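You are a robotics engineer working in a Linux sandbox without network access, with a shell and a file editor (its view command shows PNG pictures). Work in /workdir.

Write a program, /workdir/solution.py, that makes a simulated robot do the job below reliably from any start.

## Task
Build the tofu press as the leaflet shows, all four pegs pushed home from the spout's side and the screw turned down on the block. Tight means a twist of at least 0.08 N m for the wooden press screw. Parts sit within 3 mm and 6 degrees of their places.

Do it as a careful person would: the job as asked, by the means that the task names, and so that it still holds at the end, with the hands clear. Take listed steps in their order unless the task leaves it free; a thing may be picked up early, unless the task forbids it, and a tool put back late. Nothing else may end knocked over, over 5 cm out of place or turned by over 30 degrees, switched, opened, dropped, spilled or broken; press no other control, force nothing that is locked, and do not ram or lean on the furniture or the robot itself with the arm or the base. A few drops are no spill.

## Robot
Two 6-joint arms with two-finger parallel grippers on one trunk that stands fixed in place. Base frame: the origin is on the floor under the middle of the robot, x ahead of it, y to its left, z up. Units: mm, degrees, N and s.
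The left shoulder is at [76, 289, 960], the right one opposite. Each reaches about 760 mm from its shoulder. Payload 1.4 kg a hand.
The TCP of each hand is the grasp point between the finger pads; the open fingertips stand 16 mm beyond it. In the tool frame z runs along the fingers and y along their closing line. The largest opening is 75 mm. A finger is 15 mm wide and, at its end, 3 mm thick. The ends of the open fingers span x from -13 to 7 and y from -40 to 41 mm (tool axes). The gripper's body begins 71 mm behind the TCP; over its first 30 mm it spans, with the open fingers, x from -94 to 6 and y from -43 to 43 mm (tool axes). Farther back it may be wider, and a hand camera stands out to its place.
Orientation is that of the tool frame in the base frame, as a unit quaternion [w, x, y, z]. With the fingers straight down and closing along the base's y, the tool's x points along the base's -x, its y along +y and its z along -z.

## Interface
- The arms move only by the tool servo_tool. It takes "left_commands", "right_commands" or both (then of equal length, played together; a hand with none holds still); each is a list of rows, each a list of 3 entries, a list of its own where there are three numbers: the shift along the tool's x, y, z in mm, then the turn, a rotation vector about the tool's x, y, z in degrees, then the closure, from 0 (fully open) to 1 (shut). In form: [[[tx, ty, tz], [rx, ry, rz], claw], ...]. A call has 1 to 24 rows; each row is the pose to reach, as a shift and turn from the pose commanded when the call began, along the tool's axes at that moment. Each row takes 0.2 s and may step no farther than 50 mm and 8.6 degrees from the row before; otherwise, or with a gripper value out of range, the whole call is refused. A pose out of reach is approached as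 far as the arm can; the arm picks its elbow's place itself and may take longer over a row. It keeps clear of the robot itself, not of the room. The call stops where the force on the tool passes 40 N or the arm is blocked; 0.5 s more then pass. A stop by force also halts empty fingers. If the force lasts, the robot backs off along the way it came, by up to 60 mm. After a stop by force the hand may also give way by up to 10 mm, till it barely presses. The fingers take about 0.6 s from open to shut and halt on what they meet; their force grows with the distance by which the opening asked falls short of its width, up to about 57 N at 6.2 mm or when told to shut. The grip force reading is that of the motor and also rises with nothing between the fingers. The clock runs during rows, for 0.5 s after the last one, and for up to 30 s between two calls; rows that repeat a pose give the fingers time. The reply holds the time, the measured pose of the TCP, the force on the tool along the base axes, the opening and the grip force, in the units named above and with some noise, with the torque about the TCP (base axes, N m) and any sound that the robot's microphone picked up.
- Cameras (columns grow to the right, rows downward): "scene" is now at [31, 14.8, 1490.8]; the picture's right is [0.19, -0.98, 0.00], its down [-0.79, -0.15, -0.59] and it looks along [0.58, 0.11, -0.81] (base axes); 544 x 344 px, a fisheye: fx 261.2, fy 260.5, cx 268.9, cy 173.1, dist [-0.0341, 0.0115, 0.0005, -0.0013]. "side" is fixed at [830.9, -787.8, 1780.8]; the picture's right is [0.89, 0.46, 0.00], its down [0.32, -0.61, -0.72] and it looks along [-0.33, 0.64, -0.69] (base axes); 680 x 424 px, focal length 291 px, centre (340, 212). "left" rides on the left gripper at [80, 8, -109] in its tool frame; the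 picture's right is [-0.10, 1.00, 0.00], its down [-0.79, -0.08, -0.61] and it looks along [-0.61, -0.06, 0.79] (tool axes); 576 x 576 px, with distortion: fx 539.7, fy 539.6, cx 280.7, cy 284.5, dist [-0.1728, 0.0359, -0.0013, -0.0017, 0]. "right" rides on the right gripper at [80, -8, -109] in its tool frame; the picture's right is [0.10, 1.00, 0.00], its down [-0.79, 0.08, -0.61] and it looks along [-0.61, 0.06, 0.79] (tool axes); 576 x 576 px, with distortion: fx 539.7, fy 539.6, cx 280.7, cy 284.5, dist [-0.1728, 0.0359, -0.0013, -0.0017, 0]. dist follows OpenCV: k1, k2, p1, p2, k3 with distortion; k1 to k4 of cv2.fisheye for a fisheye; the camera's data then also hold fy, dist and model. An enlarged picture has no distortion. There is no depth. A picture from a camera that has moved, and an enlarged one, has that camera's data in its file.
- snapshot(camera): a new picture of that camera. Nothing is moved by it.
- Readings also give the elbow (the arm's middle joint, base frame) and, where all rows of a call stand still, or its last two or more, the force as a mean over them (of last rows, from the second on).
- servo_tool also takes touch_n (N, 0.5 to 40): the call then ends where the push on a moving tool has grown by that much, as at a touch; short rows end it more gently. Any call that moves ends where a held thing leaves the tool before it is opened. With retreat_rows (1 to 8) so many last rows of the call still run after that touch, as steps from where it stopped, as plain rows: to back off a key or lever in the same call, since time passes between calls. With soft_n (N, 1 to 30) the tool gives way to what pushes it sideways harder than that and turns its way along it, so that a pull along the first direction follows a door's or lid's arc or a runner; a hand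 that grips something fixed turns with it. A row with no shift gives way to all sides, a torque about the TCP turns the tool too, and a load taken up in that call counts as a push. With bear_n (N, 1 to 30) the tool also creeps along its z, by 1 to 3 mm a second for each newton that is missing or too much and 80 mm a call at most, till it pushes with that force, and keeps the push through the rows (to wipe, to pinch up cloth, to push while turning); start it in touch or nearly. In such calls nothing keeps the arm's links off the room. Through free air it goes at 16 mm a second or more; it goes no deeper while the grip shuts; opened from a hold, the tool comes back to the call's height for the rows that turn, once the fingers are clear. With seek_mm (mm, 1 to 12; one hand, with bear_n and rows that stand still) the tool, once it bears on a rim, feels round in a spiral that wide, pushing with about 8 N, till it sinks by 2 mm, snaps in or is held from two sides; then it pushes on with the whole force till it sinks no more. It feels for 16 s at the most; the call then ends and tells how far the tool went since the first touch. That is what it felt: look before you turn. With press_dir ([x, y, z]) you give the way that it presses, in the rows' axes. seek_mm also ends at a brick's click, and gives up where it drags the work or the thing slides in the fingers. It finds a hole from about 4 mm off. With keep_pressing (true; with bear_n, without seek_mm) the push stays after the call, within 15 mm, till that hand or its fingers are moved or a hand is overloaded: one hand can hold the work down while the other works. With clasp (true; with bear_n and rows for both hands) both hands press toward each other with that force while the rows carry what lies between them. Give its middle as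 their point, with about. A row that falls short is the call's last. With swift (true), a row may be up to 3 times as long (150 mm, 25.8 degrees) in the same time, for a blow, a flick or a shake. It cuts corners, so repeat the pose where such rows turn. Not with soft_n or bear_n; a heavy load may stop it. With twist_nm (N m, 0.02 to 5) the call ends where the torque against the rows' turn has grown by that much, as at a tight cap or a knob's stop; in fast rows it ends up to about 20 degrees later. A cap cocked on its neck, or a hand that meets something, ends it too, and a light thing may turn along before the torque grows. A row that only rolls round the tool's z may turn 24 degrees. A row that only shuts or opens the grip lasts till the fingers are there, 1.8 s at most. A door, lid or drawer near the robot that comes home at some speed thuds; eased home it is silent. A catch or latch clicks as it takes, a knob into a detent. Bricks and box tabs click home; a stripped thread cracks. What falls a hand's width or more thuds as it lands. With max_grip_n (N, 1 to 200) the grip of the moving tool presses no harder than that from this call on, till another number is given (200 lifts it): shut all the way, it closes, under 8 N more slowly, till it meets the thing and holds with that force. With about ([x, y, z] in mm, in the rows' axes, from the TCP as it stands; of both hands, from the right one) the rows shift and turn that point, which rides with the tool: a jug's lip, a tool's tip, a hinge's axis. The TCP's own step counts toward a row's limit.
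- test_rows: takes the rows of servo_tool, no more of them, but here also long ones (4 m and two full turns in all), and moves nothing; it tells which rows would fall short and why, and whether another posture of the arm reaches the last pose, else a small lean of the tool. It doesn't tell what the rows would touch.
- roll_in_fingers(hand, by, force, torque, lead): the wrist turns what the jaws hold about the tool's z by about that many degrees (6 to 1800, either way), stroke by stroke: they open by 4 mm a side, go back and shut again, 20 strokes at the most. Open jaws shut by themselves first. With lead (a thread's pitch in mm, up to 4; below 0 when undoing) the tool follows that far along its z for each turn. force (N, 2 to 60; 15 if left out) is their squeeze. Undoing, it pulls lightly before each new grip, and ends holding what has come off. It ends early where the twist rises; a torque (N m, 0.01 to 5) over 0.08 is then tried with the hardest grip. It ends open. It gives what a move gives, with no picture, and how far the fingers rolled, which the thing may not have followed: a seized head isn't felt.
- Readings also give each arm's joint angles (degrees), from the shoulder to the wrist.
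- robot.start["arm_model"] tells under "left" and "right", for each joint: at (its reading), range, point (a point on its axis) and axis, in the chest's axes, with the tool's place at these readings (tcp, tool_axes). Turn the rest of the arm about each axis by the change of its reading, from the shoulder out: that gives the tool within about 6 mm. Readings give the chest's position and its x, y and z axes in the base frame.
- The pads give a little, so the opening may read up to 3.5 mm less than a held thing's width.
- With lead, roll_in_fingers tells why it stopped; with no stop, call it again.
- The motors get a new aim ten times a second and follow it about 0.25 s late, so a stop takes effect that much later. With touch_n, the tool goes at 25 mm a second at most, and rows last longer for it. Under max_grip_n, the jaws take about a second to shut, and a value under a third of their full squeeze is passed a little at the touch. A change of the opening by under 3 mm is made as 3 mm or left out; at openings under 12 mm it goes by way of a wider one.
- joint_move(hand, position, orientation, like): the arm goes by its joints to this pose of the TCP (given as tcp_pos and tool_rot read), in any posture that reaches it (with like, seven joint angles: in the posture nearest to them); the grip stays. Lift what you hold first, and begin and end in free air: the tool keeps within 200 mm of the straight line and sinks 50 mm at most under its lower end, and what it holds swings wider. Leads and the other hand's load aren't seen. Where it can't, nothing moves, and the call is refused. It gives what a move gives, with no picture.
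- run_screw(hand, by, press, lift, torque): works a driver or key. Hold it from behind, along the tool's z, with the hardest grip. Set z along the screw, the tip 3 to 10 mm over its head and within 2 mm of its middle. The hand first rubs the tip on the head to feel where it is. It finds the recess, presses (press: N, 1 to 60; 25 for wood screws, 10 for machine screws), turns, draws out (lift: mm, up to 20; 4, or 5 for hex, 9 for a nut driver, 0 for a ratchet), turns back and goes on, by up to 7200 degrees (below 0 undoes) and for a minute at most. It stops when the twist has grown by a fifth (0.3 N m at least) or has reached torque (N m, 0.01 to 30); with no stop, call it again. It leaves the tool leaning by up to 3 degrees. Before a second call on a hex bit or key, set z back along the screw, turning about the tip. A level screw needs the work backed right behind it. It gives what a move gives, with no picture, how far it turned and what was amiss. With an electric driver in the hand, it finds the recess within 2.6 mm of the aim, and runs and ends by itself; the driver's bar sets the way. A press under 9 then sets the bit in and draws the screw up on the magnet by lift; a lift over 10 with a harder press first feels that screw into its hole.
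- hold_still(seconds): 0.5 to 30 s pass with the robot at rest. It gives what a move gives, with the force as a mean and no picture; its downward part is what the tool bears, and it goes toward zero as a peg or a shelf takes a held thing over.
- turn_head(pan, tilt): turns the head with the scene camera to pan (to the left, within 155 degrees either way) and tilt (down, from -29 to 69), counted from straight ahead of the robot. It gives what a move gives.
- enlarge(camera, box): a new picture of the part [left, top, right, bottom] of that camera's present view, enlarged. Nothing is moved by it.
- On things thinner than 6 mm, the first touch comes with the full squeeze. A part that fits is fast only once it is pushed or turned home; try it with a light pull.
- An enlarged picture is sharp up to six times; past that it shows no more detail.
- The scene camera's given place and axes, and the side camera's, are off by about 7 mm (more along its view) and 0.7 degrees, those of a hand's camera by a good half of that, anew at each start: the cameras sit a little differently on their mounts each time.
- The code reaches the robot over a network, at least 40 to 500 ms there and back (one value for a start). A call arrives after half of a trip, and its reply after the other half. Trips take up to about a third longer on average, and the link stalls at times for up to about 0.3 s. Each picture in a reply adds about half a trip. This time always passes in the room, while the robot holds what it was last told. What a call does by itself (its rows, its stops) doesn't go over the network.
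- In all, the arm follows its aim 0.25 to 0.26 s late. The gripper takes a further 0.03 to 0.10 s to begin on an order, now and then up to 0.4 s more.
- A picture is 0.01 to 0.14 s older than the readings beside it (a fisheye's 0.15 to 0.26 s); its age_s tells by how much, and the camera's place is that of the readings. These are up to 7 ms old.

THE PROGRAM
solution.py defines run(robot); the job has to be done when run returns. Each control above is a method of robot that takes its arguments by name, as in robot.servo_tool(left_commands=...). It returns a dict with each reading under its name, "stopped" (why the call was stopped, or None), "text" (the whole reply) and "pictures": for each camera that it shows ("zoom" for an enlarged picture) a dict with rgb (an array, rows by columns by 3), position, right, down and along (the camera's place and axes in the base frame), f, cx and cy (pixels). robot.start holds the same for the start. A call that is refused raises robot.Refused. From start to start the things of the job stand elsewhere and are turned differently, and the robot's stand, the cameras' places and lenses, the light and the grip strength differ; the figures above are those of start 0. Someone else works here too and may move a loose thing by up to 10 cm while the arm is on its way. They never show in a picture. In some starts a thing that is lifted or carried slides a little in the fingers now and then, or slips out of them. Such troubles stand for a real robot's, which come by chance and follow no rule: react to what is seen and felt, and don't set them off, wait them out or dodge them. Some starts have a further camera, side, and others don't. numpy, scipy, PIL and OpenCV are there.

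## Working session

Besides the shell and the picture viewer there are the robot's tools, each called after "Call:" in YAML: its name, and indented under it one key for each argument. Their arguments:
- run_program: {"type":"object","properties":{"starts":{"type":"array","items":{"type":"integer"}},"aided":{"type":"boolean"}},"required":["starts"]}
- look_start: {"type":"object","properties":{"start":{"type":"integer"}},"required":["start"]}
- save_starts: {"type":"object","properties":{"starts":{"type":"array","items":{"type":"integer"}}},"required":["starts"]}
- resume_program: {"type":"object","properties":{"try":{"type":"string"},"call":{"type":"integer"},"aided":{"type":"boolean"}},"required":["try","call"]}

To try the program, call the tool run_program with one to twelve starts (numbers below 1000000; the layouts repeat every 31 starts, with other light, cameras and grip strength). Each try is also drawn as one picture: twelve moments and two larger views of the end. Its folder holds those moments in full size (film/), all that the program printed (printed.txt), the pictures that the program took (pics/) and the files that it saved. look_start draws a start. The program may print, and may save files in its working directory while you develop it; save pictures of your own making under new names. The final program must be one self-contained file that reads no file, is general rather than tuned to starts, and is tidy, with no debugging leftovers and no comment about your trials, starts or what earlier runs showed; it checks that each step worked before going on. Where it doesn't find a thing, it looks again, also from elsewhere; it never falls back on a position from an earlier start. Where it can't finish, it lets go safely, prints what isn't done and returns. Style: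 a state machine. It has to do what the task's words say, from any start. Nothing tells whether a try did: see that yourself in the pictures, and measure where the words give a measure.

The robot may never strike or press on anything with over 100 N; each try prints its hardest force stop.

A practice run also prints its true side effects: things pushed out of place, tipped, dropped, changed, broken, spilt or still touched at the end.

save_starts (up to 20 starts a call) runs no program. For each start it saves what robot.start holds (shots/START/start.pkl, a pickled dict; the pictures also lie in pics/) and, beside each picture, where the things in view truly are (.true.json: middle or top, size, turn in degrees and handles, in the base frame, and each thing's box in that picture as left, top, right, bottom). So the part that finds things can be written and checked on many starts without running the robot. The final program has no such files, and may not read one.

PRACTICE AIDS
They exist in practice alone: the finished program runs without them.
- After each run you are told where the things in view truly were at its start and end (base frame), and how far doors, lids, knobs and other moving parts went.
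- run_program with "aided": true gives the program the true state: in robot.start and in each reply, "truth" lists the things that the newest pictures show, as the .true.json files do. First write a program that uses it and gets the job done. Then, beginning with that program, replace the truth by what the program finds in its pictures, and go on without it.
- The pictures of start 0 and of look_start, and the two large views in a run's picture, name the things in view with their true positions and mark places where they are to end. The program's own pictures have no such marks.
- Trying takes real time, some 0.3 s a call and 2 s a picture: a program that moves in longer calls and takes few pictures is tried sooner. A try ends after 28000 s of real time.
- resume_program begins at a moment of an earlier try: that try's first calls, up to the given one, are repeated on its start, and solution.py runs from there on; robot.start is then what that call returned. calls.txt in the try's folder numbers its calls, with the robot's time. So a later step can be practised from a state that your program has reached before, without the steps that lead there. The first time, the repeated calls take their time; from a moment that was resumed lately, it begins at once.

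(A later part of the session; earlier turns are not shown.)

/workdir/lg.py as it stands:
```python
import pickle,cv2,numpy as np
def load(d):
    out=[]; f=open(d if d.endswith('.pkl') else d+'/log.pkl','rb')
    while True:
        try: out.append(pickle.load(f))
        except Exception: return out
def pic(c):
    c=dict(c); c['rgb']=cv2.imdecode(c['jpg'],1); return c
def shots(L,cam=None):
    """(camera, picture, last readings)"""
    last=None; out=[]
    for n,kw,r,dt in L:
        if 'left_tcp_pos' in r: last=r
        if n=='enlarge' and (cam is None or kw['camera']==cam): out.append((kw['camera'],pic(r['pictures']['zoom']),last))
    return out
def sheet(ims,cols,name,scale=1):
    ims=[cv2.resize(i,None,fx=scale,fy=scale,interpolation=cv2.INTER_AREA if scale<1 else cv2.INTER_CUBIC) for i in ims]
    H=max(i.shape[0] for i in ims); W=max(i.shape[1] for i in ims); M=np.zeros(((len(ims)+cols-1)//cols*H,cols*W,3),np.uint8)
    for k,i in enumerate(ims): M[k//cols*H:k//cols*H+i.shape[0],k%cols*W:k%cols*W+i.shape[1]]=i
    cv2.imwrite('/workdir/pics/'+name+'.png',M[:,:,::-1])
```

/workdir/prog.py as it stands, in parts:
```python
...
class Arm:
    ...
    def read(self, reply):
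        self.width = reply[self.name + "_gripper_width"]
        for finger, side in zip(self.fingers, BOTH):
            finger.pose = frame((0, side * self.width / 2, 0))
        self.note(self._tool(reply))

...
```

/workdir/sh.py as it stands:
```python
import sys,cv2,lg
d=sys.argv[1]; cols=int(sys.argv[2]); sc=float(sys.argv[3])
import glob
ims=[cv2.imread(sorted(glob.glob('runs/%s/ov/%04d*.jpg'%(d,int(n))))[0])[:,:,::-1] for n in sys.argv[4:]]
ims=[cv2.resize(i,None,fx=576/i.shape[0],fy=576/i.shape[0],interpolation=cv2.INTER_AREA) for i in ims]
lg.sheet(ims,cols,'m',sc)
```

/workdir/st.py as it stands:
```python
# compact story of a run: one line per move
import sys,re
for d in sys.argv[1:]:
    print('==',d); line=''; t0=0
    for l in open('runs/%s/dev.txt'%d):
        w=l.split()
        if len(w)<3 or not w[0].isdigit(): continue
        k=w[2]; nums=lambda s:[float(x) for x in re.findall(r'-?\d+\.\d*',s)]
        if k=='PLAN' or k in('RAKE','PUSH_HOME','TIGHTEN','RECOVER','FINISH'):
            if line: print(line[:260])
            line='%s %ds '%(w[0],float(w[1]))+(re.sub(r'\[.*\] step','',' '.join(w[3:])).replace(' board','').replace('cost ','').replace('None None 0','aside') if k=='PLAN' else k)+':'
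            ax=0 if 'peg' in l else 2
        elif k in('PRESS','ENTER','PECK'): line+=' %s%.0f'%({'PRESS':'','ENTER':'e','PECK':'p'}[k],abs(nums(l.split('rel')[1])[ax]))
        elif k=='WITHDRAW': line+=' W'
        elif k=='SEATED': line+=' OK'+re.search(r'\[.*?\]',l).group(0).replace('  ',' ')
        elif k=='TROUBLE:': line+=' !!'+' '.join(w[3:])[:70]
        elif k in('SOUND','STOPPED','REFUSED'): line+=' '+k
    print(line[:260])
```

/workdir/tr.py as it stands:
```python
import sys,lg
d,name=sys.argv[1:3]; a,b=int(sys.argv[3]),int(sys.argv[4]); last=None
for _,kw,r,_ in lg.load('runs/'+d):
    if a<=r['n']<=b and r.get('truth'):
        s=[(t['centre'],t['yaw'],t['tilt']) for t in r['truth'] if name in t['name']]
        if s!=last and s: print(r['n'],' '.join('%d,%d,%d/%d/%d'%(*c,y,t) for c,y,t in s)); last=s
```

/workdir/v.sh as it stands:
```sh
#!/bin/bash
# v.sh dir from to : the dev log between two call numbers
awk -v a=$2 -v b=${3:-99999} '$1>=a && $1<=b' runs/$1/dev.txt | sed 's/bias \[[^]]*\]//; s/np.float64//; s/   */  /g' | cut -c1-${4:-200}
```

```bash
cd /workdir; python st.py 016_start38 | tail -12; ./v.sh 016_start38 388 410 190; python sh.py 016_start38 3 1 392 394 398 404
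```

```text
539 995s RECOVER:
548 1016s RECOVER:
557 1023s peg left 6.4 w16  9 (1, 1) 0: e51 50 52 51 W e51 51 53 52 W e52 52 53 52 W e53 52 54 52 W !!the peg does not go in
632 1155s RECOVER:
641 1178s RECOVER:
650 1185s peg left 6.4 w16  9 (1, 1) 0: e51 50 52 51 W e52 51 52 52 W e52 52 53 52 W e52 52 53 52 W !!the peg does not go in
723 1315s RECOVER:
732 1336s RECOVER:
741 1343s peg left 7.9 w16  9 (1, 1) 0: e52 51 53 52 W e52 52 53 52 W e53 53 54 53 W e53 53 54 53 W !!the peg does not go in
817 1475s RECOVER:
826 1496s RECOVER:
835 1503s peg left 7.9 w16  9 (1, 1) 0: e51 51 52 51 W e52 51 52 52 W e52 51 53 52 W e53 52 53 53 W !!the peg does not go in
 388  729.9  move l 5 err [1.9 2.9 0.7] [ 0.4 -0.4  0.1]  F [ 0.9 -0.2  0.7]  w 15.8
 389  729.9  look left 0.5s left:53 screw:56 peg:69 peg:48 peg:47 hand [-0.6 -0.3 -0.4][-0.1  0.1 -0. ] | 
 389  729.9 FIT
 391  741.5  move l 41 err [-2.1 -3.2  4.2] [-0.7  0.1 -0. ]  F [ 0.9 -2.4 -0.1]  w 15.8
 392  741.5  look left 0.2s right:74 base:81 uprig:98 long:76 end:79 block:64 peg:72 hand [-2.6 -3.  1.2][-0.4 -0.3 -0.3] | 
 393  744.0  move l 5 err [0.  0.2 0.9] [-0.2  0.  -0.1]  F [ 0.9  0.4 -0.5]  w 15.8
 394  744.0  look left 0.3s right:74 base:80 uprig:85 long:75 end:77 block:53 peg:71 hand [-0.1 -0.2 -0.1][-0.1 -0.1 -0. ] | 
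 395  744.0  look head 0.1s right:81 base:75 uprig:84 lid:85 long:90 long:90 end:85 block:61  | 
 395  744.0  OBSERVE rel [-53.7  0.2  0.9] [-0.3  0.  -0.1] tips [-53.7  0.  0.9]
 395  744.0  ALIGN rel [-53.7  0.2  0.9] [-0.3  0.  -0.1] tips [-53.7  0.  0.9]
 396  746.9  move l 4 err [-6.1  0.8  0.3] [ 0.7  0.7 -0.6]  F [-1.7  0.7 -1.2]  w 15.8
 396  746.9  ENTER rel [-50.  0.8  0.4] [ 0.7  0.7 -0.6] tips [-50.  0.1  -0.4]
 397  748.2  move l 2 err [-8.4  1.5 -0.4] [ 1.2  0.7 -0.8] push [ 0. -0. -0.]  F [-4.5  3.  1.5]  w 15.8
 397  748.2  PRESS rel [-49.4  1.6  -0.3] [ 1.1  0.7 -0.8] tips [-49.4  0.6  -1.1]
 398  748.2  look left 0.1s right:75 base:80 uprig:92 long:77 end:77 peg:72 hand [-1.4 -1.5  0.9][-0.  0.1 -0.2] | 
 399  748.2  look head 0.2s right:84 base:84 uprig:84 lid:86 long:91 long:87 end:81 block:61  | 
 399  748.2  OBSERVE rel [-51.3  -0.1  0.6] [ 1.2  0.8 -1. ] tips [-51.3  -1.3  -0.3]
 401  756.4  move l 27 err [-3.9 -0.8 -1.6] [ 0.3  0.2 -0.4] push [ 1.6 -0.  -0. ]  F [-3.9  3.6  0.5]  w 15.8
 401  756.4  PRESS rel [-50.7  0.3  -1.8] [ 0.3  0.3 -0.2] tips [-50.7  0.  -2.1]
 403  763.7  move l 28 err [-2.2  1.  -2.1] [ 0.3  0.5 -0.3] push [ 2.6 -0.  -0. ]  F [-5.1  2.9  1. ]  w 15.8
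 403  763.7  PRESS rel [-49.8  1.2  -2.1] [ 0.3  0.5 -0.3] tips [-49.8  0.8  -2.7]
 404  763.7  look left 0.2s right:76 base:83 uprig:87 long:77 end:77 block:65 peg:69 hand [-1.3 -1.1  0.4][-0.  0.1 -0.2] | 
 405  763.7  look head 0.2s right:82 base:84 uprig:84 lid:85 long:91 long:89 end:83 block:63  | 
 405  763.7  OBSERVE rel [-51.6  0.  -1.6] [ 0.3  0.7 -0.6] tips [-51.6  -0.6  -2.4]
 406  766.0  move l 1 err [-1.6 -0.7 -3.1] [ 0.  0.8 -0.5]  F [-0.2 -0.7 -0.2]  w 15.8
 406  766.0  WITHDRAW rel [-54.4  -0.4  -3.1] [ 0.  0.8 -0.4] tips [-54.4  -0.9  -4.1]
 407  767.3  move l 1 err [-0.3  1.3 -2.7] [0.2 0.3 0.2]  F [ 0.  -0.1 -0.7]  w 15.8
 408  767.3  look left 0.2s right:73 base:84 uprig:91 long:76 end:75 block:62 peg:71 hand [1.8 1.1 0.3][-0.  -0.  0.1] | 
 409  767.3  look head 0.2s right:84 base:77 uprig:84 lid:86 long:91 long:85 end:81 block:65  | 
 409  767.3  OBSERVE rel [-52.3  2.7  -2.4] [0.2 0.3 0.4] tips [-52.3  3.2  -2.7]
 410  769.8  move l 2 err [ 0.6 -0.5 -0.6] [-0.1 -0.2 -0.2]  F [-0.9 -2.1 -0.6]  w 15.8
 410  769.8  ALIGN rel [-53.8  -0.9  -0.6] [-0.1 -0.2 -0.2] tips [-53.8  -1.2  -0.4]
```

View /workdir/pics/m.png

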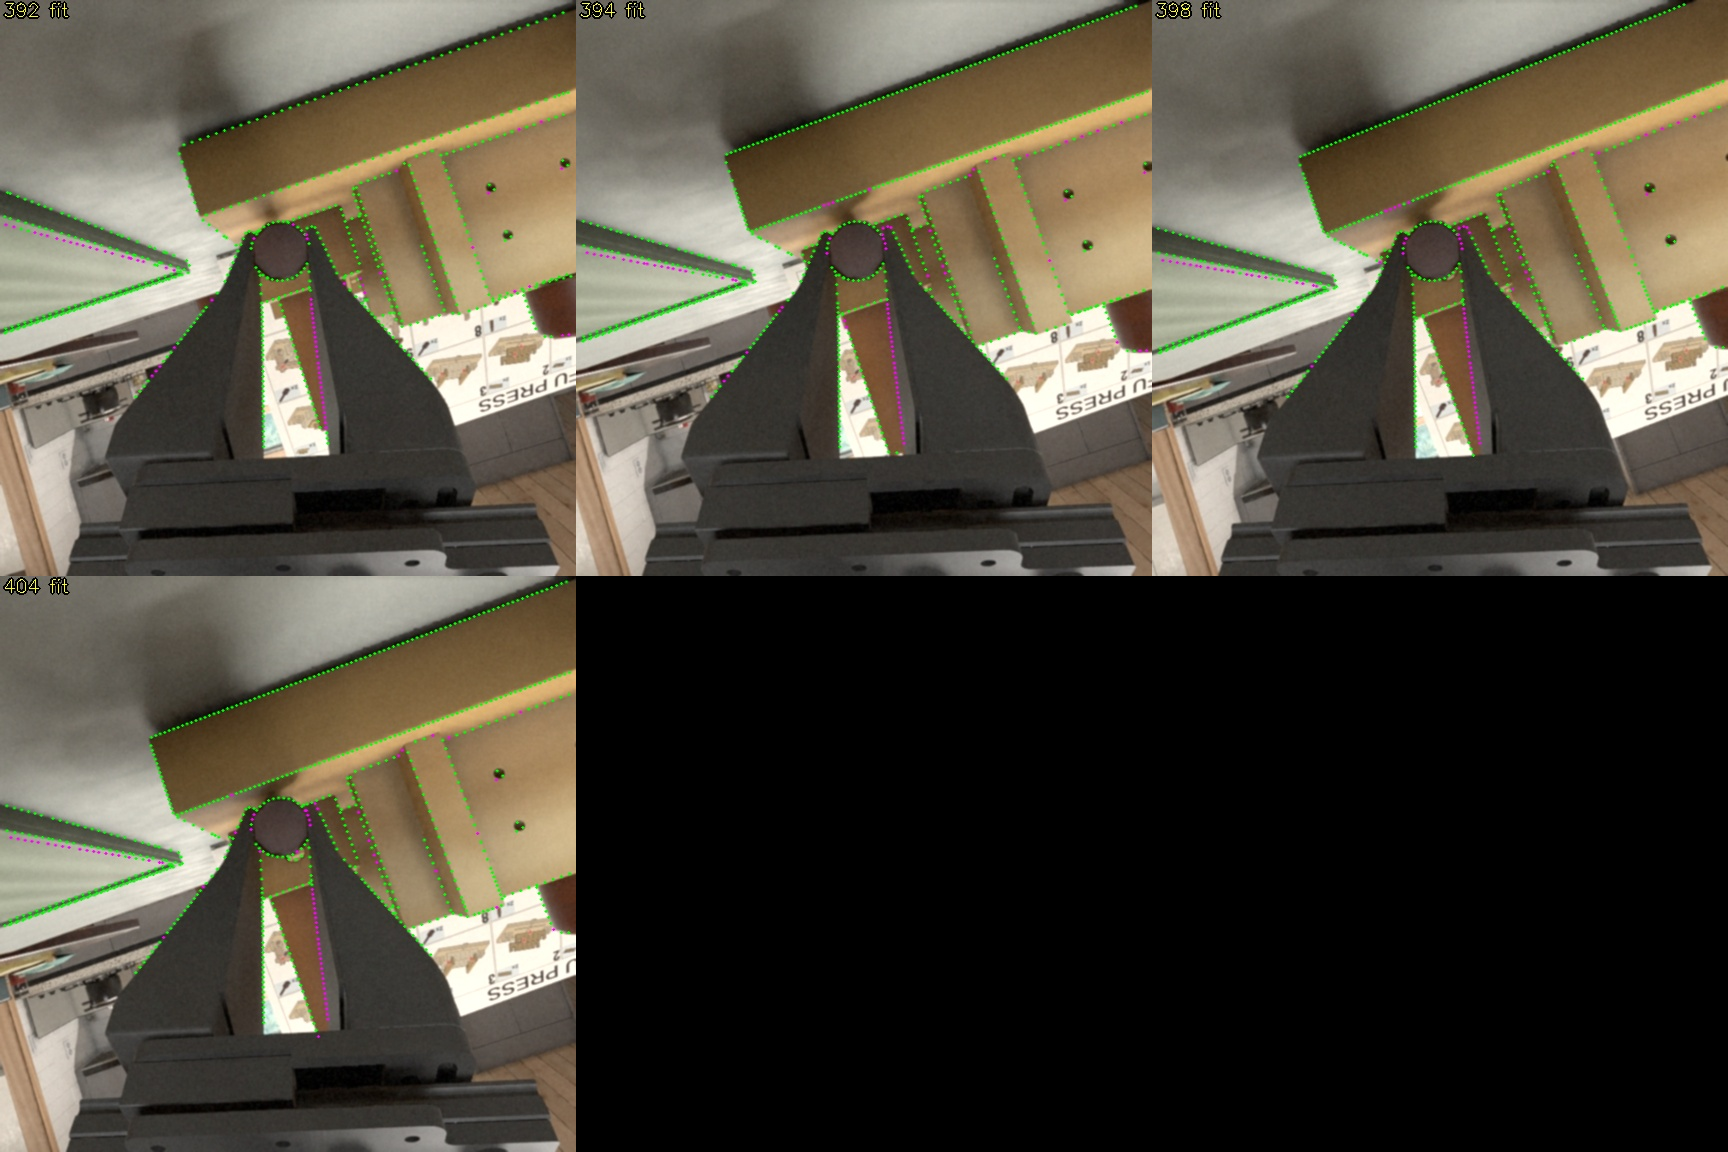

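```bash
cd /workdir; python tr.py 016_start38 peg 370 412; python tr.py 016_start38 base 370 412; ./v.sh 016_start38 374 389 190; python - <<'E'
import lg
for _,kw,r,_ in lg.load('runs/016_start38'):
    if r['n']==395:
        for t in r['truth']:
            if 'peg' in t['name'] or 'base' in t['name']: print(t)
E
```

```text
370 376,427,755/-90/90 375,383,755/-90/90 375,339,755/-90/90 379,497,747/-89/85
371 376,427,755/-90/90 375,383,755/-90/90 375,338,756/-90/90 379,497,747/-89/85
372 376,427,755/-90/90 375,383,755/-90/90 376,338,780/-90/90 379,497,747/-89/85
374 376,427,755/-90/90 375,383,755/-90/90 343,521,773/-89/91 379,497,747/-89/85
376 376,427,755/-90/90 375,383,755/-90/90 340,519,754/-89/90 379,497,747/-89/85
377 376,427,755/-90/90 375,383,755/-90/90 341,520,749/-89/91 379,497,747/-89/85
379 376,427,755/-90/90 375,383,755/-90/90 343,520,747/-89/85 379,497,747/-89/85
387 376,427,755/-90/90 375,383,755/-90/90 343,519,747/-90/84 379,497,747/-89/85
388 376,427,755/-90/90 375,383,755/-90/90 345,521,772/-90/85 379,497,747/-89/85
390 376,427,755/-90/90 375,383,755/-90/90 509,35,933/-90/70 379,497,747/-89/85
391 376,427,755/-90/90 375,383,755/-90/90 404,-106,789/-90/85 379,497,747/-89/85
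393 376,427,755/-90/90 375,383,755/-90/90 419,-99,784/-90/85 379,497,747/-89/85
396 376,427,755/-90/90 375,383,755/-90/90 422,-100,783/-91/85 379,497,747/-89/85
397 376,427,755/-90/90 375,383,755/-90/90 422,-100,783/-91/84 379,497,747/-89/85
400 376,427,755/-90/90 375,383,755/-90/90 422,-99,781/-91/85 379,497,747/-89/85
401 376,427,755/-90/90 375,383,755/-90/90 422,-100,781/-90/85 379,497,747/-89/85
402 376,427,755/-90/90 375,383,755/-90/90 422,-99,781/-91/85 379,497,747/-89/85
406 376,427,755/-90/90 375,383,755/-90/90 421,-98,779/-90/85 379,497,747/-89/85
407 376,427,755/-90/90 375,383,755/-90/90 421,-96,780/-89/85 379,497,747/-89/85
410 376,427,755/-90/90 375,383,755/-90/90 420,-100,782/-90/86 379,497,747/-89/85
411 376,427,755/-90/90 375,383,755/-90/90 422,-100,781/-91/85 379,497,747/-89/85
412 376,427,755/-90/90 375,383,755/-90/90 422,-101,781/-91/84 379,497,747/-89/85
370 466,26,771/-90/0
 374  708.4  move l 14 err [ 1.6  0.4 -0. ] [-0.  -0.2 -0.2]  F [ 0.1 -0.2 -0.1]  w 16.1
 375  708.4  look left 0.2s left:60 screw:67 peg:85 peg:68 peg:73 hand [-0.4 -0.1 -0.6][ 0.1  0.  -0.2] | 
 376  710.7  move l 4 err [-1.7 -1.4  0.4] [-0.1  0.4  0.2]  F [-2.6 -2.2 -0.2]  w 16.1
 377  712.5  move l 4 err [-0.3  0.2  2.3] [-0.2  0.1 -0.2]  F [-1.5  0.  1.4]  w 16.1
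 379  714.7  jaws ((36.0),) -> 36.0 hand [ 0.4 -0.1  0. ][ 0.  -0.  -0.1]
 380  716.9  move l 6 err [ 0.4 -0.3 -1.2] [0.  0.  0.1]  F [ 0.3 -1.2 -1. ]  w 36.0
 381  716.9  look left 0.2s left:67 screw:70 peg:75 peg:70 peg:82 peg:58 hand [-0.3 -0.3 -0.2][ 0.1  0.  -0.1] | 
 381  716.9 CHOOSE
 381  716.9 PLAN peg left cost 4.8 w16 [310.3 523.8 755.5] [ 0.8 -0.  -0.6] step 9 (1, 1) 0
 381  716.9 FETCH
 382  721.5  move l 13 err [-1.7 -0.4 -0.8] [-0.3  0.2  0.3]  F [ 0.6 -0.3 -0.5]  w 36.0
 383  721.5  look left 0.5s left:55 screw:54 peg:64 peg:62 peg:65 peg:51 hand [-1.4 -1.1 -1.9][-0.1  0.1 -0. ] | 
 384  724.5  move l 6 err [ 0.8  0.3 -0.2] [ 0.1  0.  -0.2]  F [-0.6  0.7  0.5]  w 36.0
 385  724.5  look left 0.5s left:49 screw:61 peg:67 peg:58 peg:45 hand [-0.9  0.8 -0.4][0.  0.  0.1] | 
 386  726.8  move l 3 err [ 0.2 -0.4 -0.4] [ 0.  -0.  -0.2]  F [ 0.1 -0.1 -0.1]  w 36.0
 387  728.0  jaws (0,) -> 15.8 hand [-0.4  0.4 -0. ][-0.1  0.2  0.1]
 388  729.9  move l 5 err [1.9 2.9 0.7] [ 0.4 -0.4  0.1]  F [ 0.9 -0.2  0.7]  w 15.8
 389  729.9  look left 0.5s left:53 screw:56 peg:69 peg:48 peg:47 hand [-0.6 -0.3 -0.4][-0.1  0.1 -0. ] | 
 389  729.9 FIT
{'name': 'tofu press base', 'centre': [466.0, 26.0, 771.0], 'size': [310.0, 193.0, 62.0], 'yaw': -90.0, 'tilt': 0, 'foot_top_z': [740.0, 802.0]}
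{'name': 'locking peg', 'centre': [376.0, 427.0, 755.0], 'size': [17.0, 17.0, 70.0], 'yaw': -90.0, 'tilt': 90, 'foot_top_z': [747.0, 764.0]}
{'name': 'locking peg', 'centre': [375.0, 383.0, 755.0], 'size': [17.0, 17.0, 70.0], 'yaw': -90.0, 'tilt': 90, 'foot_top_z': [747.0, 764.0]}
{'name': 'locking peg', 'centre': [419.0, -99.0, 784.0], 'size': [17.0, 17.0, 70.0], 'yaw': -90.0, 'tilt': 85, 'foot_top_z': [770.0, 797.0]}
{'name': 'locking peg', 'centre': [379.0, 497.0, 747.0], 'size': [17.0, 17.0, 70.0], 'yaw': -89.0, 'tilt': 85, 'foot_top_z': [735.0, 759.0]}
```

```bash
cd /workdir; python sh.py 016_start38 3 0.9 378 380 382 384 389 395
```

```text
Traceback (most recent call last):
  File "/workdir/sh.py", line 4, in <module>
    ims=[cv2.imread(sorted(glob.glob('runs/%s/ov/%04d*.jpg'%(d,int(n))))[0])[:,:,::-1] for n in sys.argv[4:]]
                    ~~~~~~~~~~~~~~~~~~~~~~~~~~~~~~~~~~~~~~~~~~~~~~~~~~~~^^^
IndexError: list index out of range
```

View /workdir/pics/m.png

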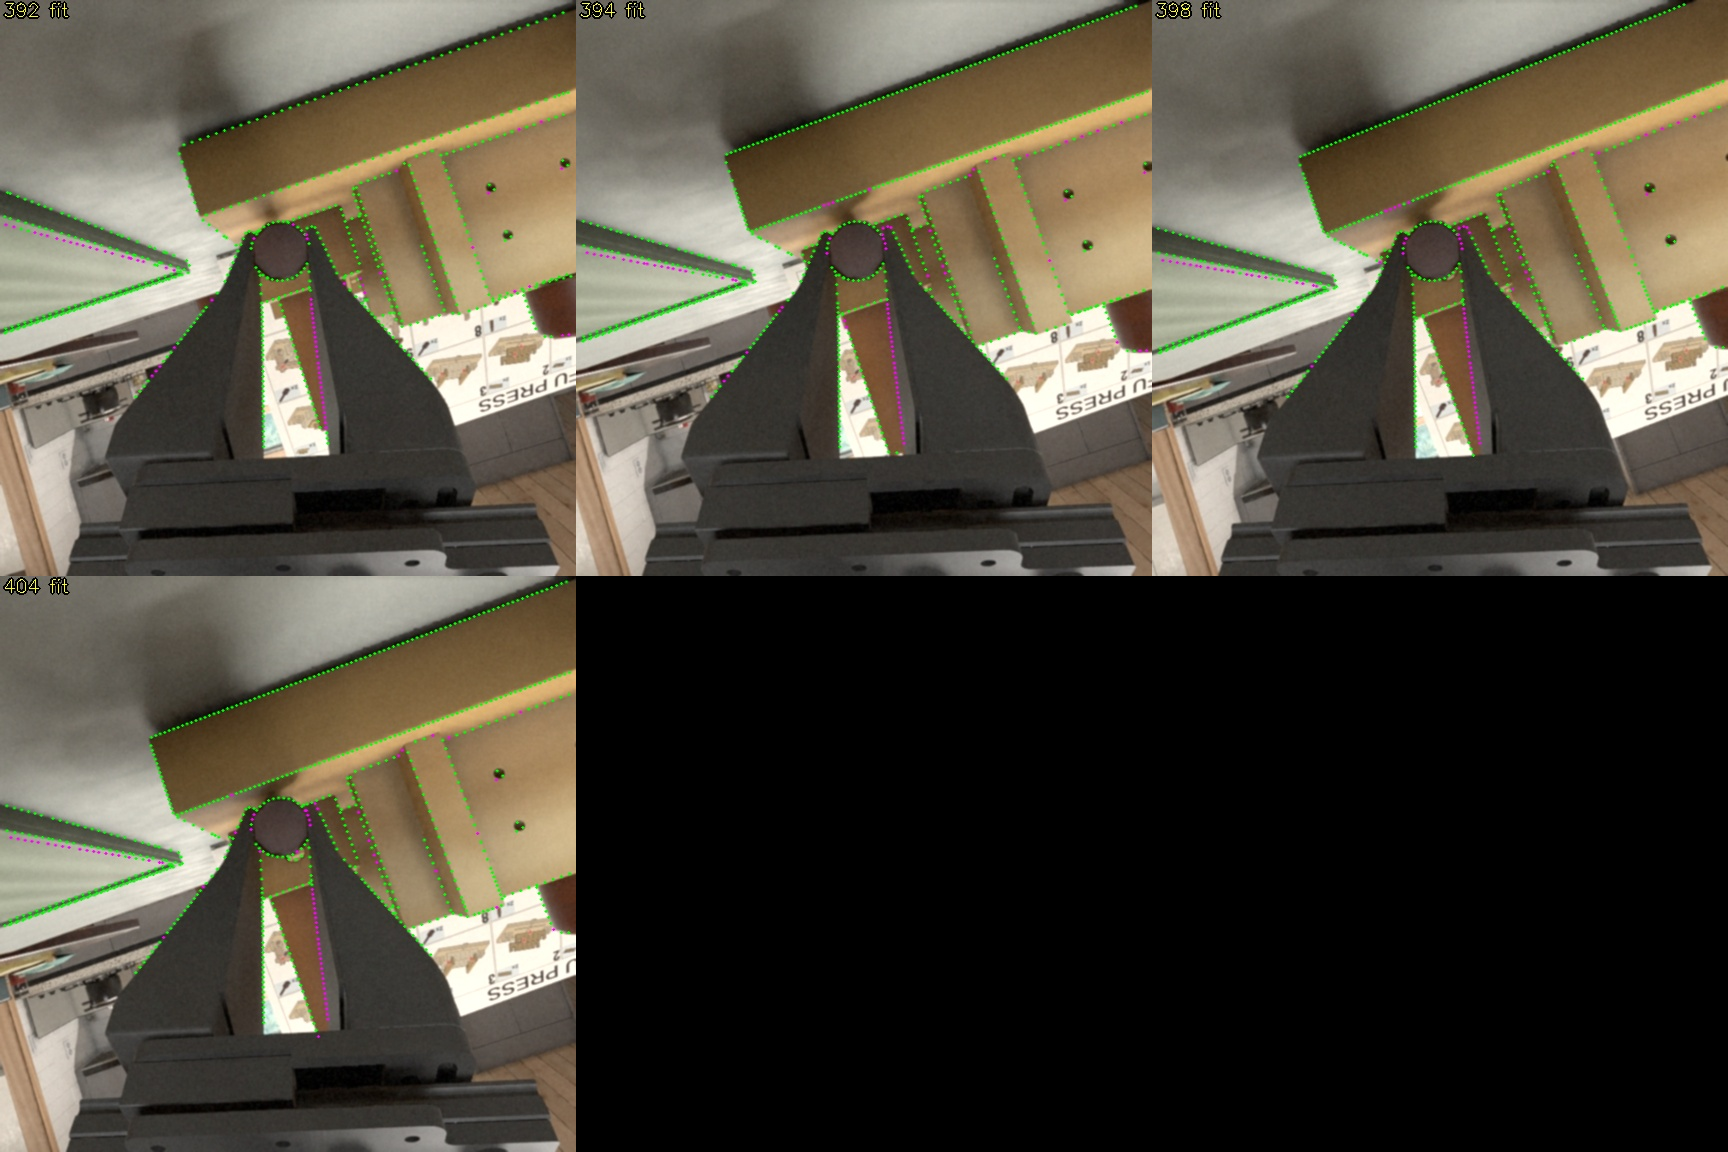

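```bash
cd /workdir; for s in 3 32 35 43 37 40 41 45; do echo == $s; grep -E "STATE|STROKE| WIND$|SEATED screw" runs/016_start$s/dev.txt | sed 's/  */ /g' | cut -c1-100 | awk '{printf "%s | ", $0} END {print ""}' | sed 's/STATE pegs//g; s/snug False//g; s/tight False//g; s/STROKE//g' | cut -c1-900; done
```

```text
== 3
 576 1054.8 SEATED screw [ 1.1 0.3 -3.7] [-0.2 -0.1 -0. ] |  576 1054.8 WIND |  589 1076.9  [-0.7 -0.2 0.2 0.1] room 12.5 snug True  |  593 1084.8  [-0.8 -1.4 0.1 0. ] room 12.6 snug True  |  640 1148.0  [-0.7 -1.3 0.1 0. ] room 12.5   |  640 1148.0  right w17 sweep 100 [ 1.1 -0.1 130.1] [ 0.7 -0.5 -101.9] |  644 1156.3  [1.1 1.9 0.2 0. ] room 11.7   |  654 1177.3 WIND |  671 1215.8  [ 0.9 -0.4 0.2 0.1] room 9.8 snug True  |  675 1225.0  [-0.8 -1.5 0.2 0.4] room 11.0 snug True  |  719 1284.4  [-0.8 -1.4 0.2 0.4] room 10.3   |  719 1284.4  right w17 sweep 100 [ 1.3 -0.4 127.6] [ 0.6 -0.8 -101.8] |  723 1292.5  [-0.5 -0.8 0.2 0.2] room 10.4   |  723 1292.5 WIND |  746 1338.8  [-0.6 -0.8 0.2 0.8] room 5.8 snug True  |  750 1346.5  [-0.7 0.2 0.5 0.9] room 5.5 snug True  |  789 1403.3  [-0.5 0.2 0.5 0.9] room 3.6   |  789 1403.3  right w57 sweep 80 [ 1.2 0.4 121.6] [ 1. -0.2 153.2] |  793 141
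== 32
 574 922.4 SEATED screw [-0.1 0.6 -3.3] [-0. 0.2 0.1] |  574 922.4 WIND |  589 946.4  [ 0.4 0.3 -0.7 -0.6] room 13.4 snug True  |  593 954.0  [ 0.5 0.4 -1.1 0. ] room 13.2 snug True  |  635 1006.3  [ 0.5 0.6 -0.5 -0. ] room 8.7   |  635 1006.3  right w57 sweep 100 [ 0.6 0.4 126. ] [ -0.5 -0.4 -21.4] |  639 1014.4  [ 0.5 0.6 -0.1 2.9] room 9.7   |  649 1035.5 WIND |  666 1072.8  [ 0.5 0.6 -0.1 -0.7] room 10.1 snug True  |  670 1080.2  [ 1. 0.4 -0.3 -1.4] room 10.2 snug True  |  714 1134.5  [ 1. 0.8 0.2 -1.3] room 6.5   |  714 1134.5  right w57 sweep 100 [ 1.4 -0.2 123.8] [ -0.3 -0.5 -21.6] |  718 1141.6  [ 1.1 0.8 0.1 -0.4] room 7.2   |  718 1141.6 WIND |  732 1168.7  [ 1.1 0.8 0.1 -0.4] room 6.6 snug True  |  736 1176.0  [ 1.2 0.9 0.5 -0.6] room 6.5 snug True  |  780 1231.2  [ 1.2 1.3 0.6 -0.6] room 4.1   |  780 1231.2  right w57 sweep 100 [ 1.5 -0.3 121.5] [ -0.6 -0.2 -21.6] |  784 1239
== 35
 552 966.5 SEATED screw [ 0.8 0.3 -4.2] [-0. 0.1 0. ] |  552 966.5 WIND |  582 1019.7  [-0.3 -0.3 -0. -1. ] room 7.2   |  586 1027.4  [ 0.2 -0. -0.1 -0.5] room 6.5   |  586 1027.4 WIND |  598 1049.0  [-0. 0.1 -0.1 -0.5] room 6.4 snug True  |  602 1056.7  [-1.1 0.2 -0. -1.4] room 6.6 snug True  |  646 1113.1  [-1.2 0.2 -0. -0.7] room 5.3   |  646 1113.1  left w17 sweep 100 [ 1.6 -0.4 122.2] [ 0.1 -0.3 -151.8] |  649 1119.4  [-1.2 0.3 0.1 -0.5] room 5.9   |  649 1119.4 WIND |  664 1148.8  [-0.5 0.2 0.1 -0.5] room 4.8 snug True  |  668 1156.5  [-0. 0.2 0.2 -0.2] room 4.4 snug True  |  714 1214.9  [-0.6 0.3 0.2 -0. ] room 3.3   |  714 1214.9  left w17 sweep 100 [ 2.1 0.1 120.2] [ 0.1 -1.7 -179.9] |  718 1222.3  [-0.1 0.3 0.1 0.5] room 2.9   |  718 1222.3 WIND |  735 1255.0  [-0.1 0.3 0.1 0.5] room 1.1 snug True  |  738 1261.2  [-0.3 0.3 0.2 0.5] room 0.6 snug True  |  760 1292.6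  [-0.3 0.3 0
== 43
 416 748.7  []   |  518 924.6  []   |  704 1229.4 SEATED screw [ 1.4 -0.1 -3.4] [-0.1 0.3 0. ] |  704 1229.4 WIND |  736 1295.2  [ 0.4 -0.6 0.5 0.4] room 7.9   |  740 1302.5  [0.5 2.4 0.2 1.8] room 6.4   |  762 1353.0 WIND |  785 1395.9  [ 0.5 -0.9 0.2 0.2] room 2.2   |  789 1403.2  [ 0.5 1.3 0.4 -0.1] room 1.9   |  799 1424.4 WIND |  815 1461.0  [ 0.6 -0.7 0.4 0.1] room 0.5 snug True  |  819 1469.2  [0.5 0.7 0.3 0. ] room 0.6 snug True  |  841 1501.3  [ 0.5 0.3 0.4 -0. ] room 1.4  tight True |  841 1501.3  right w57 sweep 80 [ 2.1 0.5 118.6] [ 1.6 0.2 -143.5] |  845 1509.0  [0.6 0.3 0.4 1.1] room 1.3  tight True | 
== 37
 211 349.0  []   |  601 1006.2  [23.]   |  793 1316.6 SEATED screw [ 1.1 0.2 -4. ] [ 0.1 0. -0. ] |  793 1316.6 WIND |  806 1343.6  [-0.3 0. -1. 0.3] room 11.3 snug True  |  809 1349.5  [-0.2 -0. -0.7 0.1] room 11.8 snug True  |  852 1403.4  [ 0.8 -0.1 -0.6 0.1] room 11.8   |  852 1403.4  right w57 sweep 100 [ 1. -0.3 129.5] [ -0.3 -0.3 -43.9] |  855 1409.1  [ 1.6 -0.1 2. 0. ] room 11.7   |  874 1439.3 WIND |  893 1481.1  [-0.5 0.7 -0.4 0.2] room 8.8 snug True  |  896 1487.3  [-1.1 0.4 -1. 0.4] room 9.8 snug True  |  926 1524.2  [-0.8 0.4 -0.9 0.4] room 9.1   |  926 1524.2  right w17 sweep 60 [ 1.8 -0.4 127.1] [ 0.7 -1.2 -142.8] |  929 1530.0  [-0.8 0.3 -0.1 0.5] room 9.3   |  929 1530.0 WIND |  941 1552.0  [-0.8 0.4 0. 0.5] room 8.2 snug True  |  944 1557.9  [0.3 0.4 1. 0.6] room 7.9 snug True  |  986 1610.7  [0.2 0.1 0.8 0.5] room 7.7   |  986 1610.7  right w57 sweep 100 [ 0.6 -0.1 125
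== 40
 520 829.8 SEATED screw [ 1. 0. -3.9] [-0.3 -0.2 0.1] |  520 829.8 WIND |  533 854.4  [ 0.5 0.6 -0.1 -0.7] room 12.6 snug True  |  537 861.6  [ 0.4 1.2 -0.4 -0.4] room 11.8 snug True  |  574 905.6  [ 0.4 1.7 -0.4 -0.2] room 12.5   |  574 905.6  right w17 sweep 70 [ 0.5 -0.2 130.4] [-0.3 -0.7 50. ] |  578 912.8  [ 0.5 2.1 -0.5 -0. ] room 12.1   |  588 932.1 WIND |  603 964.0  [ 0.5 -0.6 -0.3 0.2] room 11.4 snug True  |  607 972.3  [ 0.6 -1.4 -0.5 -0.5] room 12.0 snug True  |  643 1016.9  [ 0.6 -0.8 -0.5 -0.5] room 10.9   |  643 1016.9  left w17 sweep 70 [ 1. -0.7 128.9] [ -1.3 -0.1 -142.3] |  647 1024.7  [ 0.2 -0.9 -0.8 -0.2] room 10.7   |  647 1024.7 WIND |  659 1046.2  [ 0.2 -0.8 -0.7 0.2] room 9.9 snug True  |  662 1052.6  [ 0.2 1.1 -0.9 1.2] room 9.2 snug True  |  698 1095.9  [ 0.2 0.9 -0.9 1.3] room 10.3   |  698 1095.9  right w17 sweep 70 [ 0.3 0.6 128.4] [-0.5 -1.3 49. ] |  702 110
== 41
 454 846.4  []   |  480 889.5  []   |  698 1287.5 SEATED screw [ 1. -1.1 -3.6] [-0.2 0. 0.1] |  698 1287.5 WIND |  713 1319.6  [ 0.4 -0.3 0.2 0.1] room 13.0 snug True  |  717 1327.4  [0.5 0.1 0. 0. ] room 12.7 snug True  |  765 1397.7  [0.6 0.1 0. 0. ] room 9.8   |  765 1397.7  right w57 sweep 100 [ 0.8 -0.9 127.1] [ -0.2 0.7 -34.4] |  769 1405.6  [ 0.5 -0.4 0.1 0. ] room 10.3   |  769 1405.6 WIND |  781 1430.1  [ 0.5 -0.4 0.1 -0. ] room 11.4 snug True  |  784 1437.5  [ 0.5 -0.7 0.1 -1. ] room 11.6 snug True  |  830 1503.6  [ 0.4 -0.7 0.1 -0.7] room 11.4   |  830 1503.6  right w57 sweep 100 [ 0.8 -0.2 128.7] [ 0.1 -0.3 148. ] |  834 1511.9  [ 0.4 -0.7 0.2 0.2] room 11.3   |  834 1511.9 WIND |  846 1536.0  [ 0.4 -0.7 0.2 0.3] room 11.5 snug True  |  850 1543.8  [0.5 0.1 0. 0.3] room 11.2 snug True  |  893 1604.7  [0.5 0.3 0. 0.1] room 7.8   |  893 1604.7  right w57 sweep 100 [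 1. 0.1 124.
== 45
 290 487.8  []   |  347 578.0  []   |  359 595.5  []   |  516 863.9  []   |  735 1226.8 SEATED screw [ 0.7 0.5 -3.3] [-0. -0.2 -0. ] |  735 1226.8 WIND |  746 1244.9  [-1.2 0.4 0.4 -0.4] room 13.4 snug True  |  750 1252.3  [2. 0.1 0.1 0.4] room 12.5 snug True  |  806 1330.6  [-0.3 0.1 0.1 0.4] room 9.0   |  806 1330.6  right w57 sweep 100 [ 0.2 -0.1 126.7] [ -0. -0.4 -12.8] |  810 1338.7  [0.3 0.2 0.1 1.6] room 10.0   |  820 1358.1 WIND |  834 1388.4  [ 0. -0.3 0.1 -0.6] room 12.0 snug True  |  838 1395.6  [-1.2 -0.2 0.2 -1.4] room 12.4 snug True  |  882 1450.2  [-0.8 -0.2 0.2 -1.3] room 11.1   |  882 1450.2  left w17 sweep 100 [ 1.1 0.6 128.8] [ -0.6 -1.2 -177. ] |  886 1457.8  [-1. -0.4 0.2 -1.4] room 11.3   |  886 1457.8 WIND |  899 1481.3  [-1. -0.4 0.2 -1.3] room 10.1 snug True  |  903 1488.8  [-0.3 -0.1 0.2 -0.4] room 9.6 snug True  |  948 1544.4  [-0.5 -0.1 0.2 -0.2] room 7.3   | 
```

```bash
cd /workdir; ./v.sh 016_start3 574 592 150; python tr.py 016_start3 screw 560 700 | awk '{printf "%s; ", $0}'
```

```text
 574 1052.6  jaws (75.0,) -> 75.0 hand [ 0.1 -0.1  0.1][-0.  -0.1 -0. ]
 575 1054.8  move l 6 err [ 0.9 -0.8  1.1] [ 0.  -0.3 -0.2]  F [ 0.4 -0.5 -0.2]  w 75.0
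 576 1054.8  look left 0.2s right:85 beam:72 uprig:84 screw:82 peg:65 hand [0.3 0.3 0.4][-0.  0.  0.1] | screw[-0.  -0.1 -3. ][-0.1 -0.  0. ]
 576 1054.8 SEATED screw [ 1.1  0.3 -3.7] [-0.2 -0.1 -0. ]
 576 1054.8 CHOOSE
 576 1054.8 WIND
 577 1058.7  move l 11 err [ 0.2 -0.1 -4.9] [ 0.  0.5 -0.1]  F [ 1.4 -0.8 -0.1] Tz 0.0 w 33.6
 578 1058.7  look left 0.8s right:76 base:87 beam:79 uprig:86 lid:84 long:88 end:88 screw:52 block:67 peg:61 hand [1.3 1.5 0.8][ 0.1 -0.3  0.2] | 
 579 1061.1  jaws (0,) -> 0.0 hand [-1.2 -0.1 -0.1][ 0.2  0.2 -0. ]
 580 1062.6  move l 2 err [-0.5 -0.2  2.9] [-0.1 -0.1 -0.2]  F [ 0.9 -1.1 -0.2] Tz -0.01 w 0.0
 581 1063.8  move l 1 err [0.5 0.1 1.8] [ 0.1 -0.3  0.1]  F [-1.  0.7 -0.7] Tz 0.0 w 0.0
 582 1065.4  move l 3 err [-0.1  0.  1.1] [ 0.1 -0.  0.1]  F [-0.6  0.1 -0.6] Tz 0.0 w 0.0
 583 1067.2  move l 4 err [-2.8  2.2 -1.5] [ 0.2  0.7 -0.1]  F [ 0.2  0.1 -1. ] Tz 0.0 w 0.0
 584 1069.2  move l 5 err [-0.9  3.7 -0.1] [0.6 0.3 0.5]  F [-3.  1.3 -0.5] Tz 0.0 w 0.0
 585 1071.2  move l 5 err [3.  4.1 2. ] [ 0.4 -0.5  0.5]  F [ 2.6 -0.7 -0.3] Tz -0.01 w 0.0
 586 1073.3  move l 5 err [14.2  1.7  3.9] [-0.2 -2.7  0.7]  F [1.4 1.  0.8] Tz -0.02 w 0.0
 587 1075.7  move l 7 err [ 1.1 -0.4  0.4] [-0.2 -0.4 -0.2]  F [2.1 0.5 0.1] Tz 0.02 w 0.0
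 588 1076.9  jaws (34.0,) -> 34.0 hand [ 0.  0.1 -0.2][0.1 0.2 0.1]
 589 1076.9  look left 0.2s right:79 base:69 beam:80 uprig:82 screw:69 peg:61 hand [ 0.7  1.5 -0.3][-0.1 -0.1  0.1] | screw[-0.5 -0.  0.6][-0.  -0.3 1
 589 1076.9 STATE pegs [-0.7 -0.2  0.2  0.1] room 12.5 snug True tight False
 589 1076.9 INSPECT
 591 1084.8  move l 27 err [ 2.2 -0.  0.4] [ 0.2 -0.4  0.1]  F [-0.3  0.2 -0.5]  w 34.0
 592 1084.8  look head 0.4s right:89 base:77 beam:85 uprig:76 lid:88 long:95 end:90 end:70 screw:74 block:64 peg:64 peg:56  | 
560 474,24,933/47/2; 562 479,21,928/47/2; 565 479,20,929/47/2; 566 478,18,921/46/2; 567 479,17,913/46/2; 570 478,18,907/46/3; 574 479,17,906/46/0; 583 483,17,906/46/3; 584 480,16,906/-12/0; 585 479,14,906/-54/0; 586 473,14,906/-94/6; 587 480,15,905/-94/0; 600 482,15,905/-94/1; 601 481,15,905/-97/1; 602 481,15,905/-100/1; 603 480,15,905/-103/1; 604 480,15,905/-106/0; 605 480,15,905/-109/0; 606 481,14,906/-112/0; 607 480,15,905/-115/0; 608 480,15,905/-118/0; 609 479,15,905/-120/0; 610 479,15,905/-123/0; 611 479,15,905/-126/0; 612 479,15,905/-128/0; 613 479,15,905/-131/0; 614 479,15,905/-134/0; 615 480,15,905/-137/0; 616 479,15,905/-139/0; 617 479,15,905/-142/0; 618 479,15,905/-145/0; 619 479,15,905/-148/1; 620 479,15,905/-151/0; 621 479,15,905/-153/0; 622 480,15,905/-156/0; 623 480,15,905/-159/0; 624 480,15,905/-162/1; 625 479,15,905/-165/0; 626 479,15,905/-167/1; 627 479,15,905/-170/0; 628 479,15,905/-173/0; 629 479,15,905/-176/0; 630 479,15,905/-179/0; 631 479,15,905/179/0; 632 479,15,905/176/0; 633 479,15,905/173/0; 634 479,15,905/170/0; 635 479,15,905/167/0; 636 479,15,905/164/0; 637 478,16,905/164/1; 638 478,16,905/164/0; 650 482,15,905/164/2; 652 478,16,905/164/0; 663 478,17,904/150/0; 664 480,17,904/111/1; 665 483,17,904/55/3; 666 481,14,904/-10/1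; 667 479,14,904/-55/0; 668 473,15,904/-93/6; 669 480,15,903/-94/0; 683 480,15,903/-97/0; 684 480,15,903/-100/0; 685 479,15,903/-103/0; 686 479,15,903/-106/0; 687 479,15,903/-109/0; 688 479,15,903/-112/0; 689 479,15,903/-115/0; 690 479,15,903/-119/0; 691 479,15,903/-122/1; 692 479,15,903/-124/0; 693 479,15,903/-128/0; 694 479,15,903/-130/0; 695 479,15,903/-134/0; 696 478,15,903/-137/0; 697 479,15,903/-140/0; 698 479,15,903/-143/0; 699 479,15,903/-146/0; 700 479,15,903/-150/0; 
```

```bash
cd /workdir; cat > wi.py <<'E'
import sys,lg,re,numpy as np
from scipy.spatial.transform import Rotation as Ro
for d in sys.argv[1:]:
    L=open('runs/%s/dev.txt'%d).read().split('\n'); spans=[]; a=None
    for l in L:
        w=l.split()
        if len(w)>2 and w[2]=='WIND': a=int(w[0])
        elif a and len(w)>2 and w[2] in('INSPECT','RECOVER'): spans.append((a,int(w[0]))); a=None
    log={r['n']:(nm,kw,r) for nm,kw,r,_ in lg.load('runs/'+d)}
    for a,b in spans[:3]:
        out=[];arm=None
        for n in range(a+1,b+1):
            nm,kw,r=log[n]
            if nm!='servo_tool': continue
            arm='left' if 'left_commands' in kw else 'right'
            s=[t for t in r.get('truth',[]) if 'screw' in t['name']]
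            if s and r[arm+'_gripper_width']<2:
                t=s[0]; w,x,y,z=r[arm+'_tool_rot']; R=Ro.from_quat([x,y,z,w]).as_matrix()
                o='%d/%d'%(t['yaw'],t['tilt'])
                if not out or out[-1]!=o: out.append(o)
        print(d[4:],a,arm,np.round(R[:,2],2),'z',t['centre'][2],' '.join(out))
E
python wi.py 016_start{3,32,35,43,37,40,41,45}
```

```text
start3 576 left [ 0.25 -0.52 -0.82] z 905.0 46/0 46/3 -12/0 -54/0 -94/6 -94/0
start3 654 left [ 0.26 -0.52 -0.82] z 903.0 164/0 150/0 111/1 55/3 -10/1 -55/0 -93/6 -94/0
start3 723 left [ 0.38 -0.22 -0.9 ] z 898.0 165/0 159/0 126/1 34/1 -14/0 -58/0 -119/5 169/6 137/0 32/0 -12/0 -61/0 -121/5 167/6 143/3 142/0
start32 574 right [ 0.52 -0.09 -0.85] z 905.0 54/0 54/2 0/0 -52/0 -113/4 -173/5 176/2 176/0
start32 649 right [ 0.52 -0.09 -0.85] z 903.0 74/0 74/5 18/6 -17/5 -105/1 -150/2 175/2 175/4 175/0
start32 718 right [ 0.52 -0.09 -0.85] z 901.0 72/0 72/3 12/5 -30/0 -105/2 -166/0 175/1 175/0
start35 552 left [ 0.32 -0.31 -0.9 ] z 899.0 47/0 46/4 -14/0 -45/0 -126/2 170/3 133/0 51/4 -16/0 -55/0 -129/3 164/1 126/0 52/4 -14/0 -47/0 -127/3 169/3 129/0 52/4 -15/0 -47/1 -47/0
start35 586 left [ 0.32 -0.31 -0.9 ] z 899.0 -47/0 -89/3 -142/6 -144/0
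start35 649 left [ 0.32 -0.3  -0.9 ] z 897.0 116/0 116/1 57/2 -9/0 -37/0 -107/5 -172/6 -173/0
start43 704 left [ 0.27 -0.4  -0.87] z 899.0 130/0 128/0 72/2 11/2 -36/0 -91/3 -159/6 132/0 73/2 8/0 -36/0 -82/4 -159/6 135/0 71/2 4/0 -32/0 -89/2 -166/3 130/0 73/4 6/1 6/0
start43 762 left [ 0.19 -0.45 -0.87] z 895.0 6/0 0/0 -48/0 -91/4 -161/6 134/0 87/2 -4/1 -48/0 -95/4 -161/6 131/0 82/2 -5/0
start43 799 left [ 0.19 -0.45 -0.87] z 894.0 -5/0 -9/0 -53/0 -107/3 -172/3 150/3 150/0
start37 793 right [ 0.44 -0.17 -0.88] z 905.0 56/0 56/2 -3/0 -28/0
start37 874 right [ 0.32  0.13 -0.94] z 903.0 -128/0 -131/0 -164/4 117/2 59/2 22/2 -58/0 -112/5 -165/6 -165/4 -166/0
start37 929 right [ 0.31  0.13 -0.94] z 901.0 134/0 129/0 68/2 24/2 -26/2 -27/0
start40 520 right [ 0.34  0.23 -0.91] z 906.0 53/0 52/1 32/3 32/0
start40 588 right [ 0.34  0.22 -0.91] z 905.0 -38/0 -51/0 -90/4 -138/5 -157/6 -158/0
start40 647 right [ 0.34  0.23 -0.91] z 904.0 130/0 127/0 74/2 34/2 33/6 31/0
start41 698 right [ 0.47 -0.12 -0.87] z 905.0 54/0 53/3 -2/0 -21/0
start41 769 right [ 0.48 -0.12 -0.87] z 904.0 -123/0 -124/3 -175/5 161/1 161/0
start41 834 right [ 0.48 -0.11 -0.87] z 904.0 60/0 60/3 5/4 -6/3 -6/0
start45 735 right [ 0.52 -0.11 -0.85] z 905.0 68/0 68/4 18/5 -4/5 -4/0
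start45 820 right [ 0.35  0.18 -0.92] z 905.0 -104/0 -105/2 -147/4 -166/6 -166/0
start45 886 right [ 0.51 -0.11 -0.85] z 903.0 92/0 88/1 32/1 -5/2 -8/1 -7/0
```

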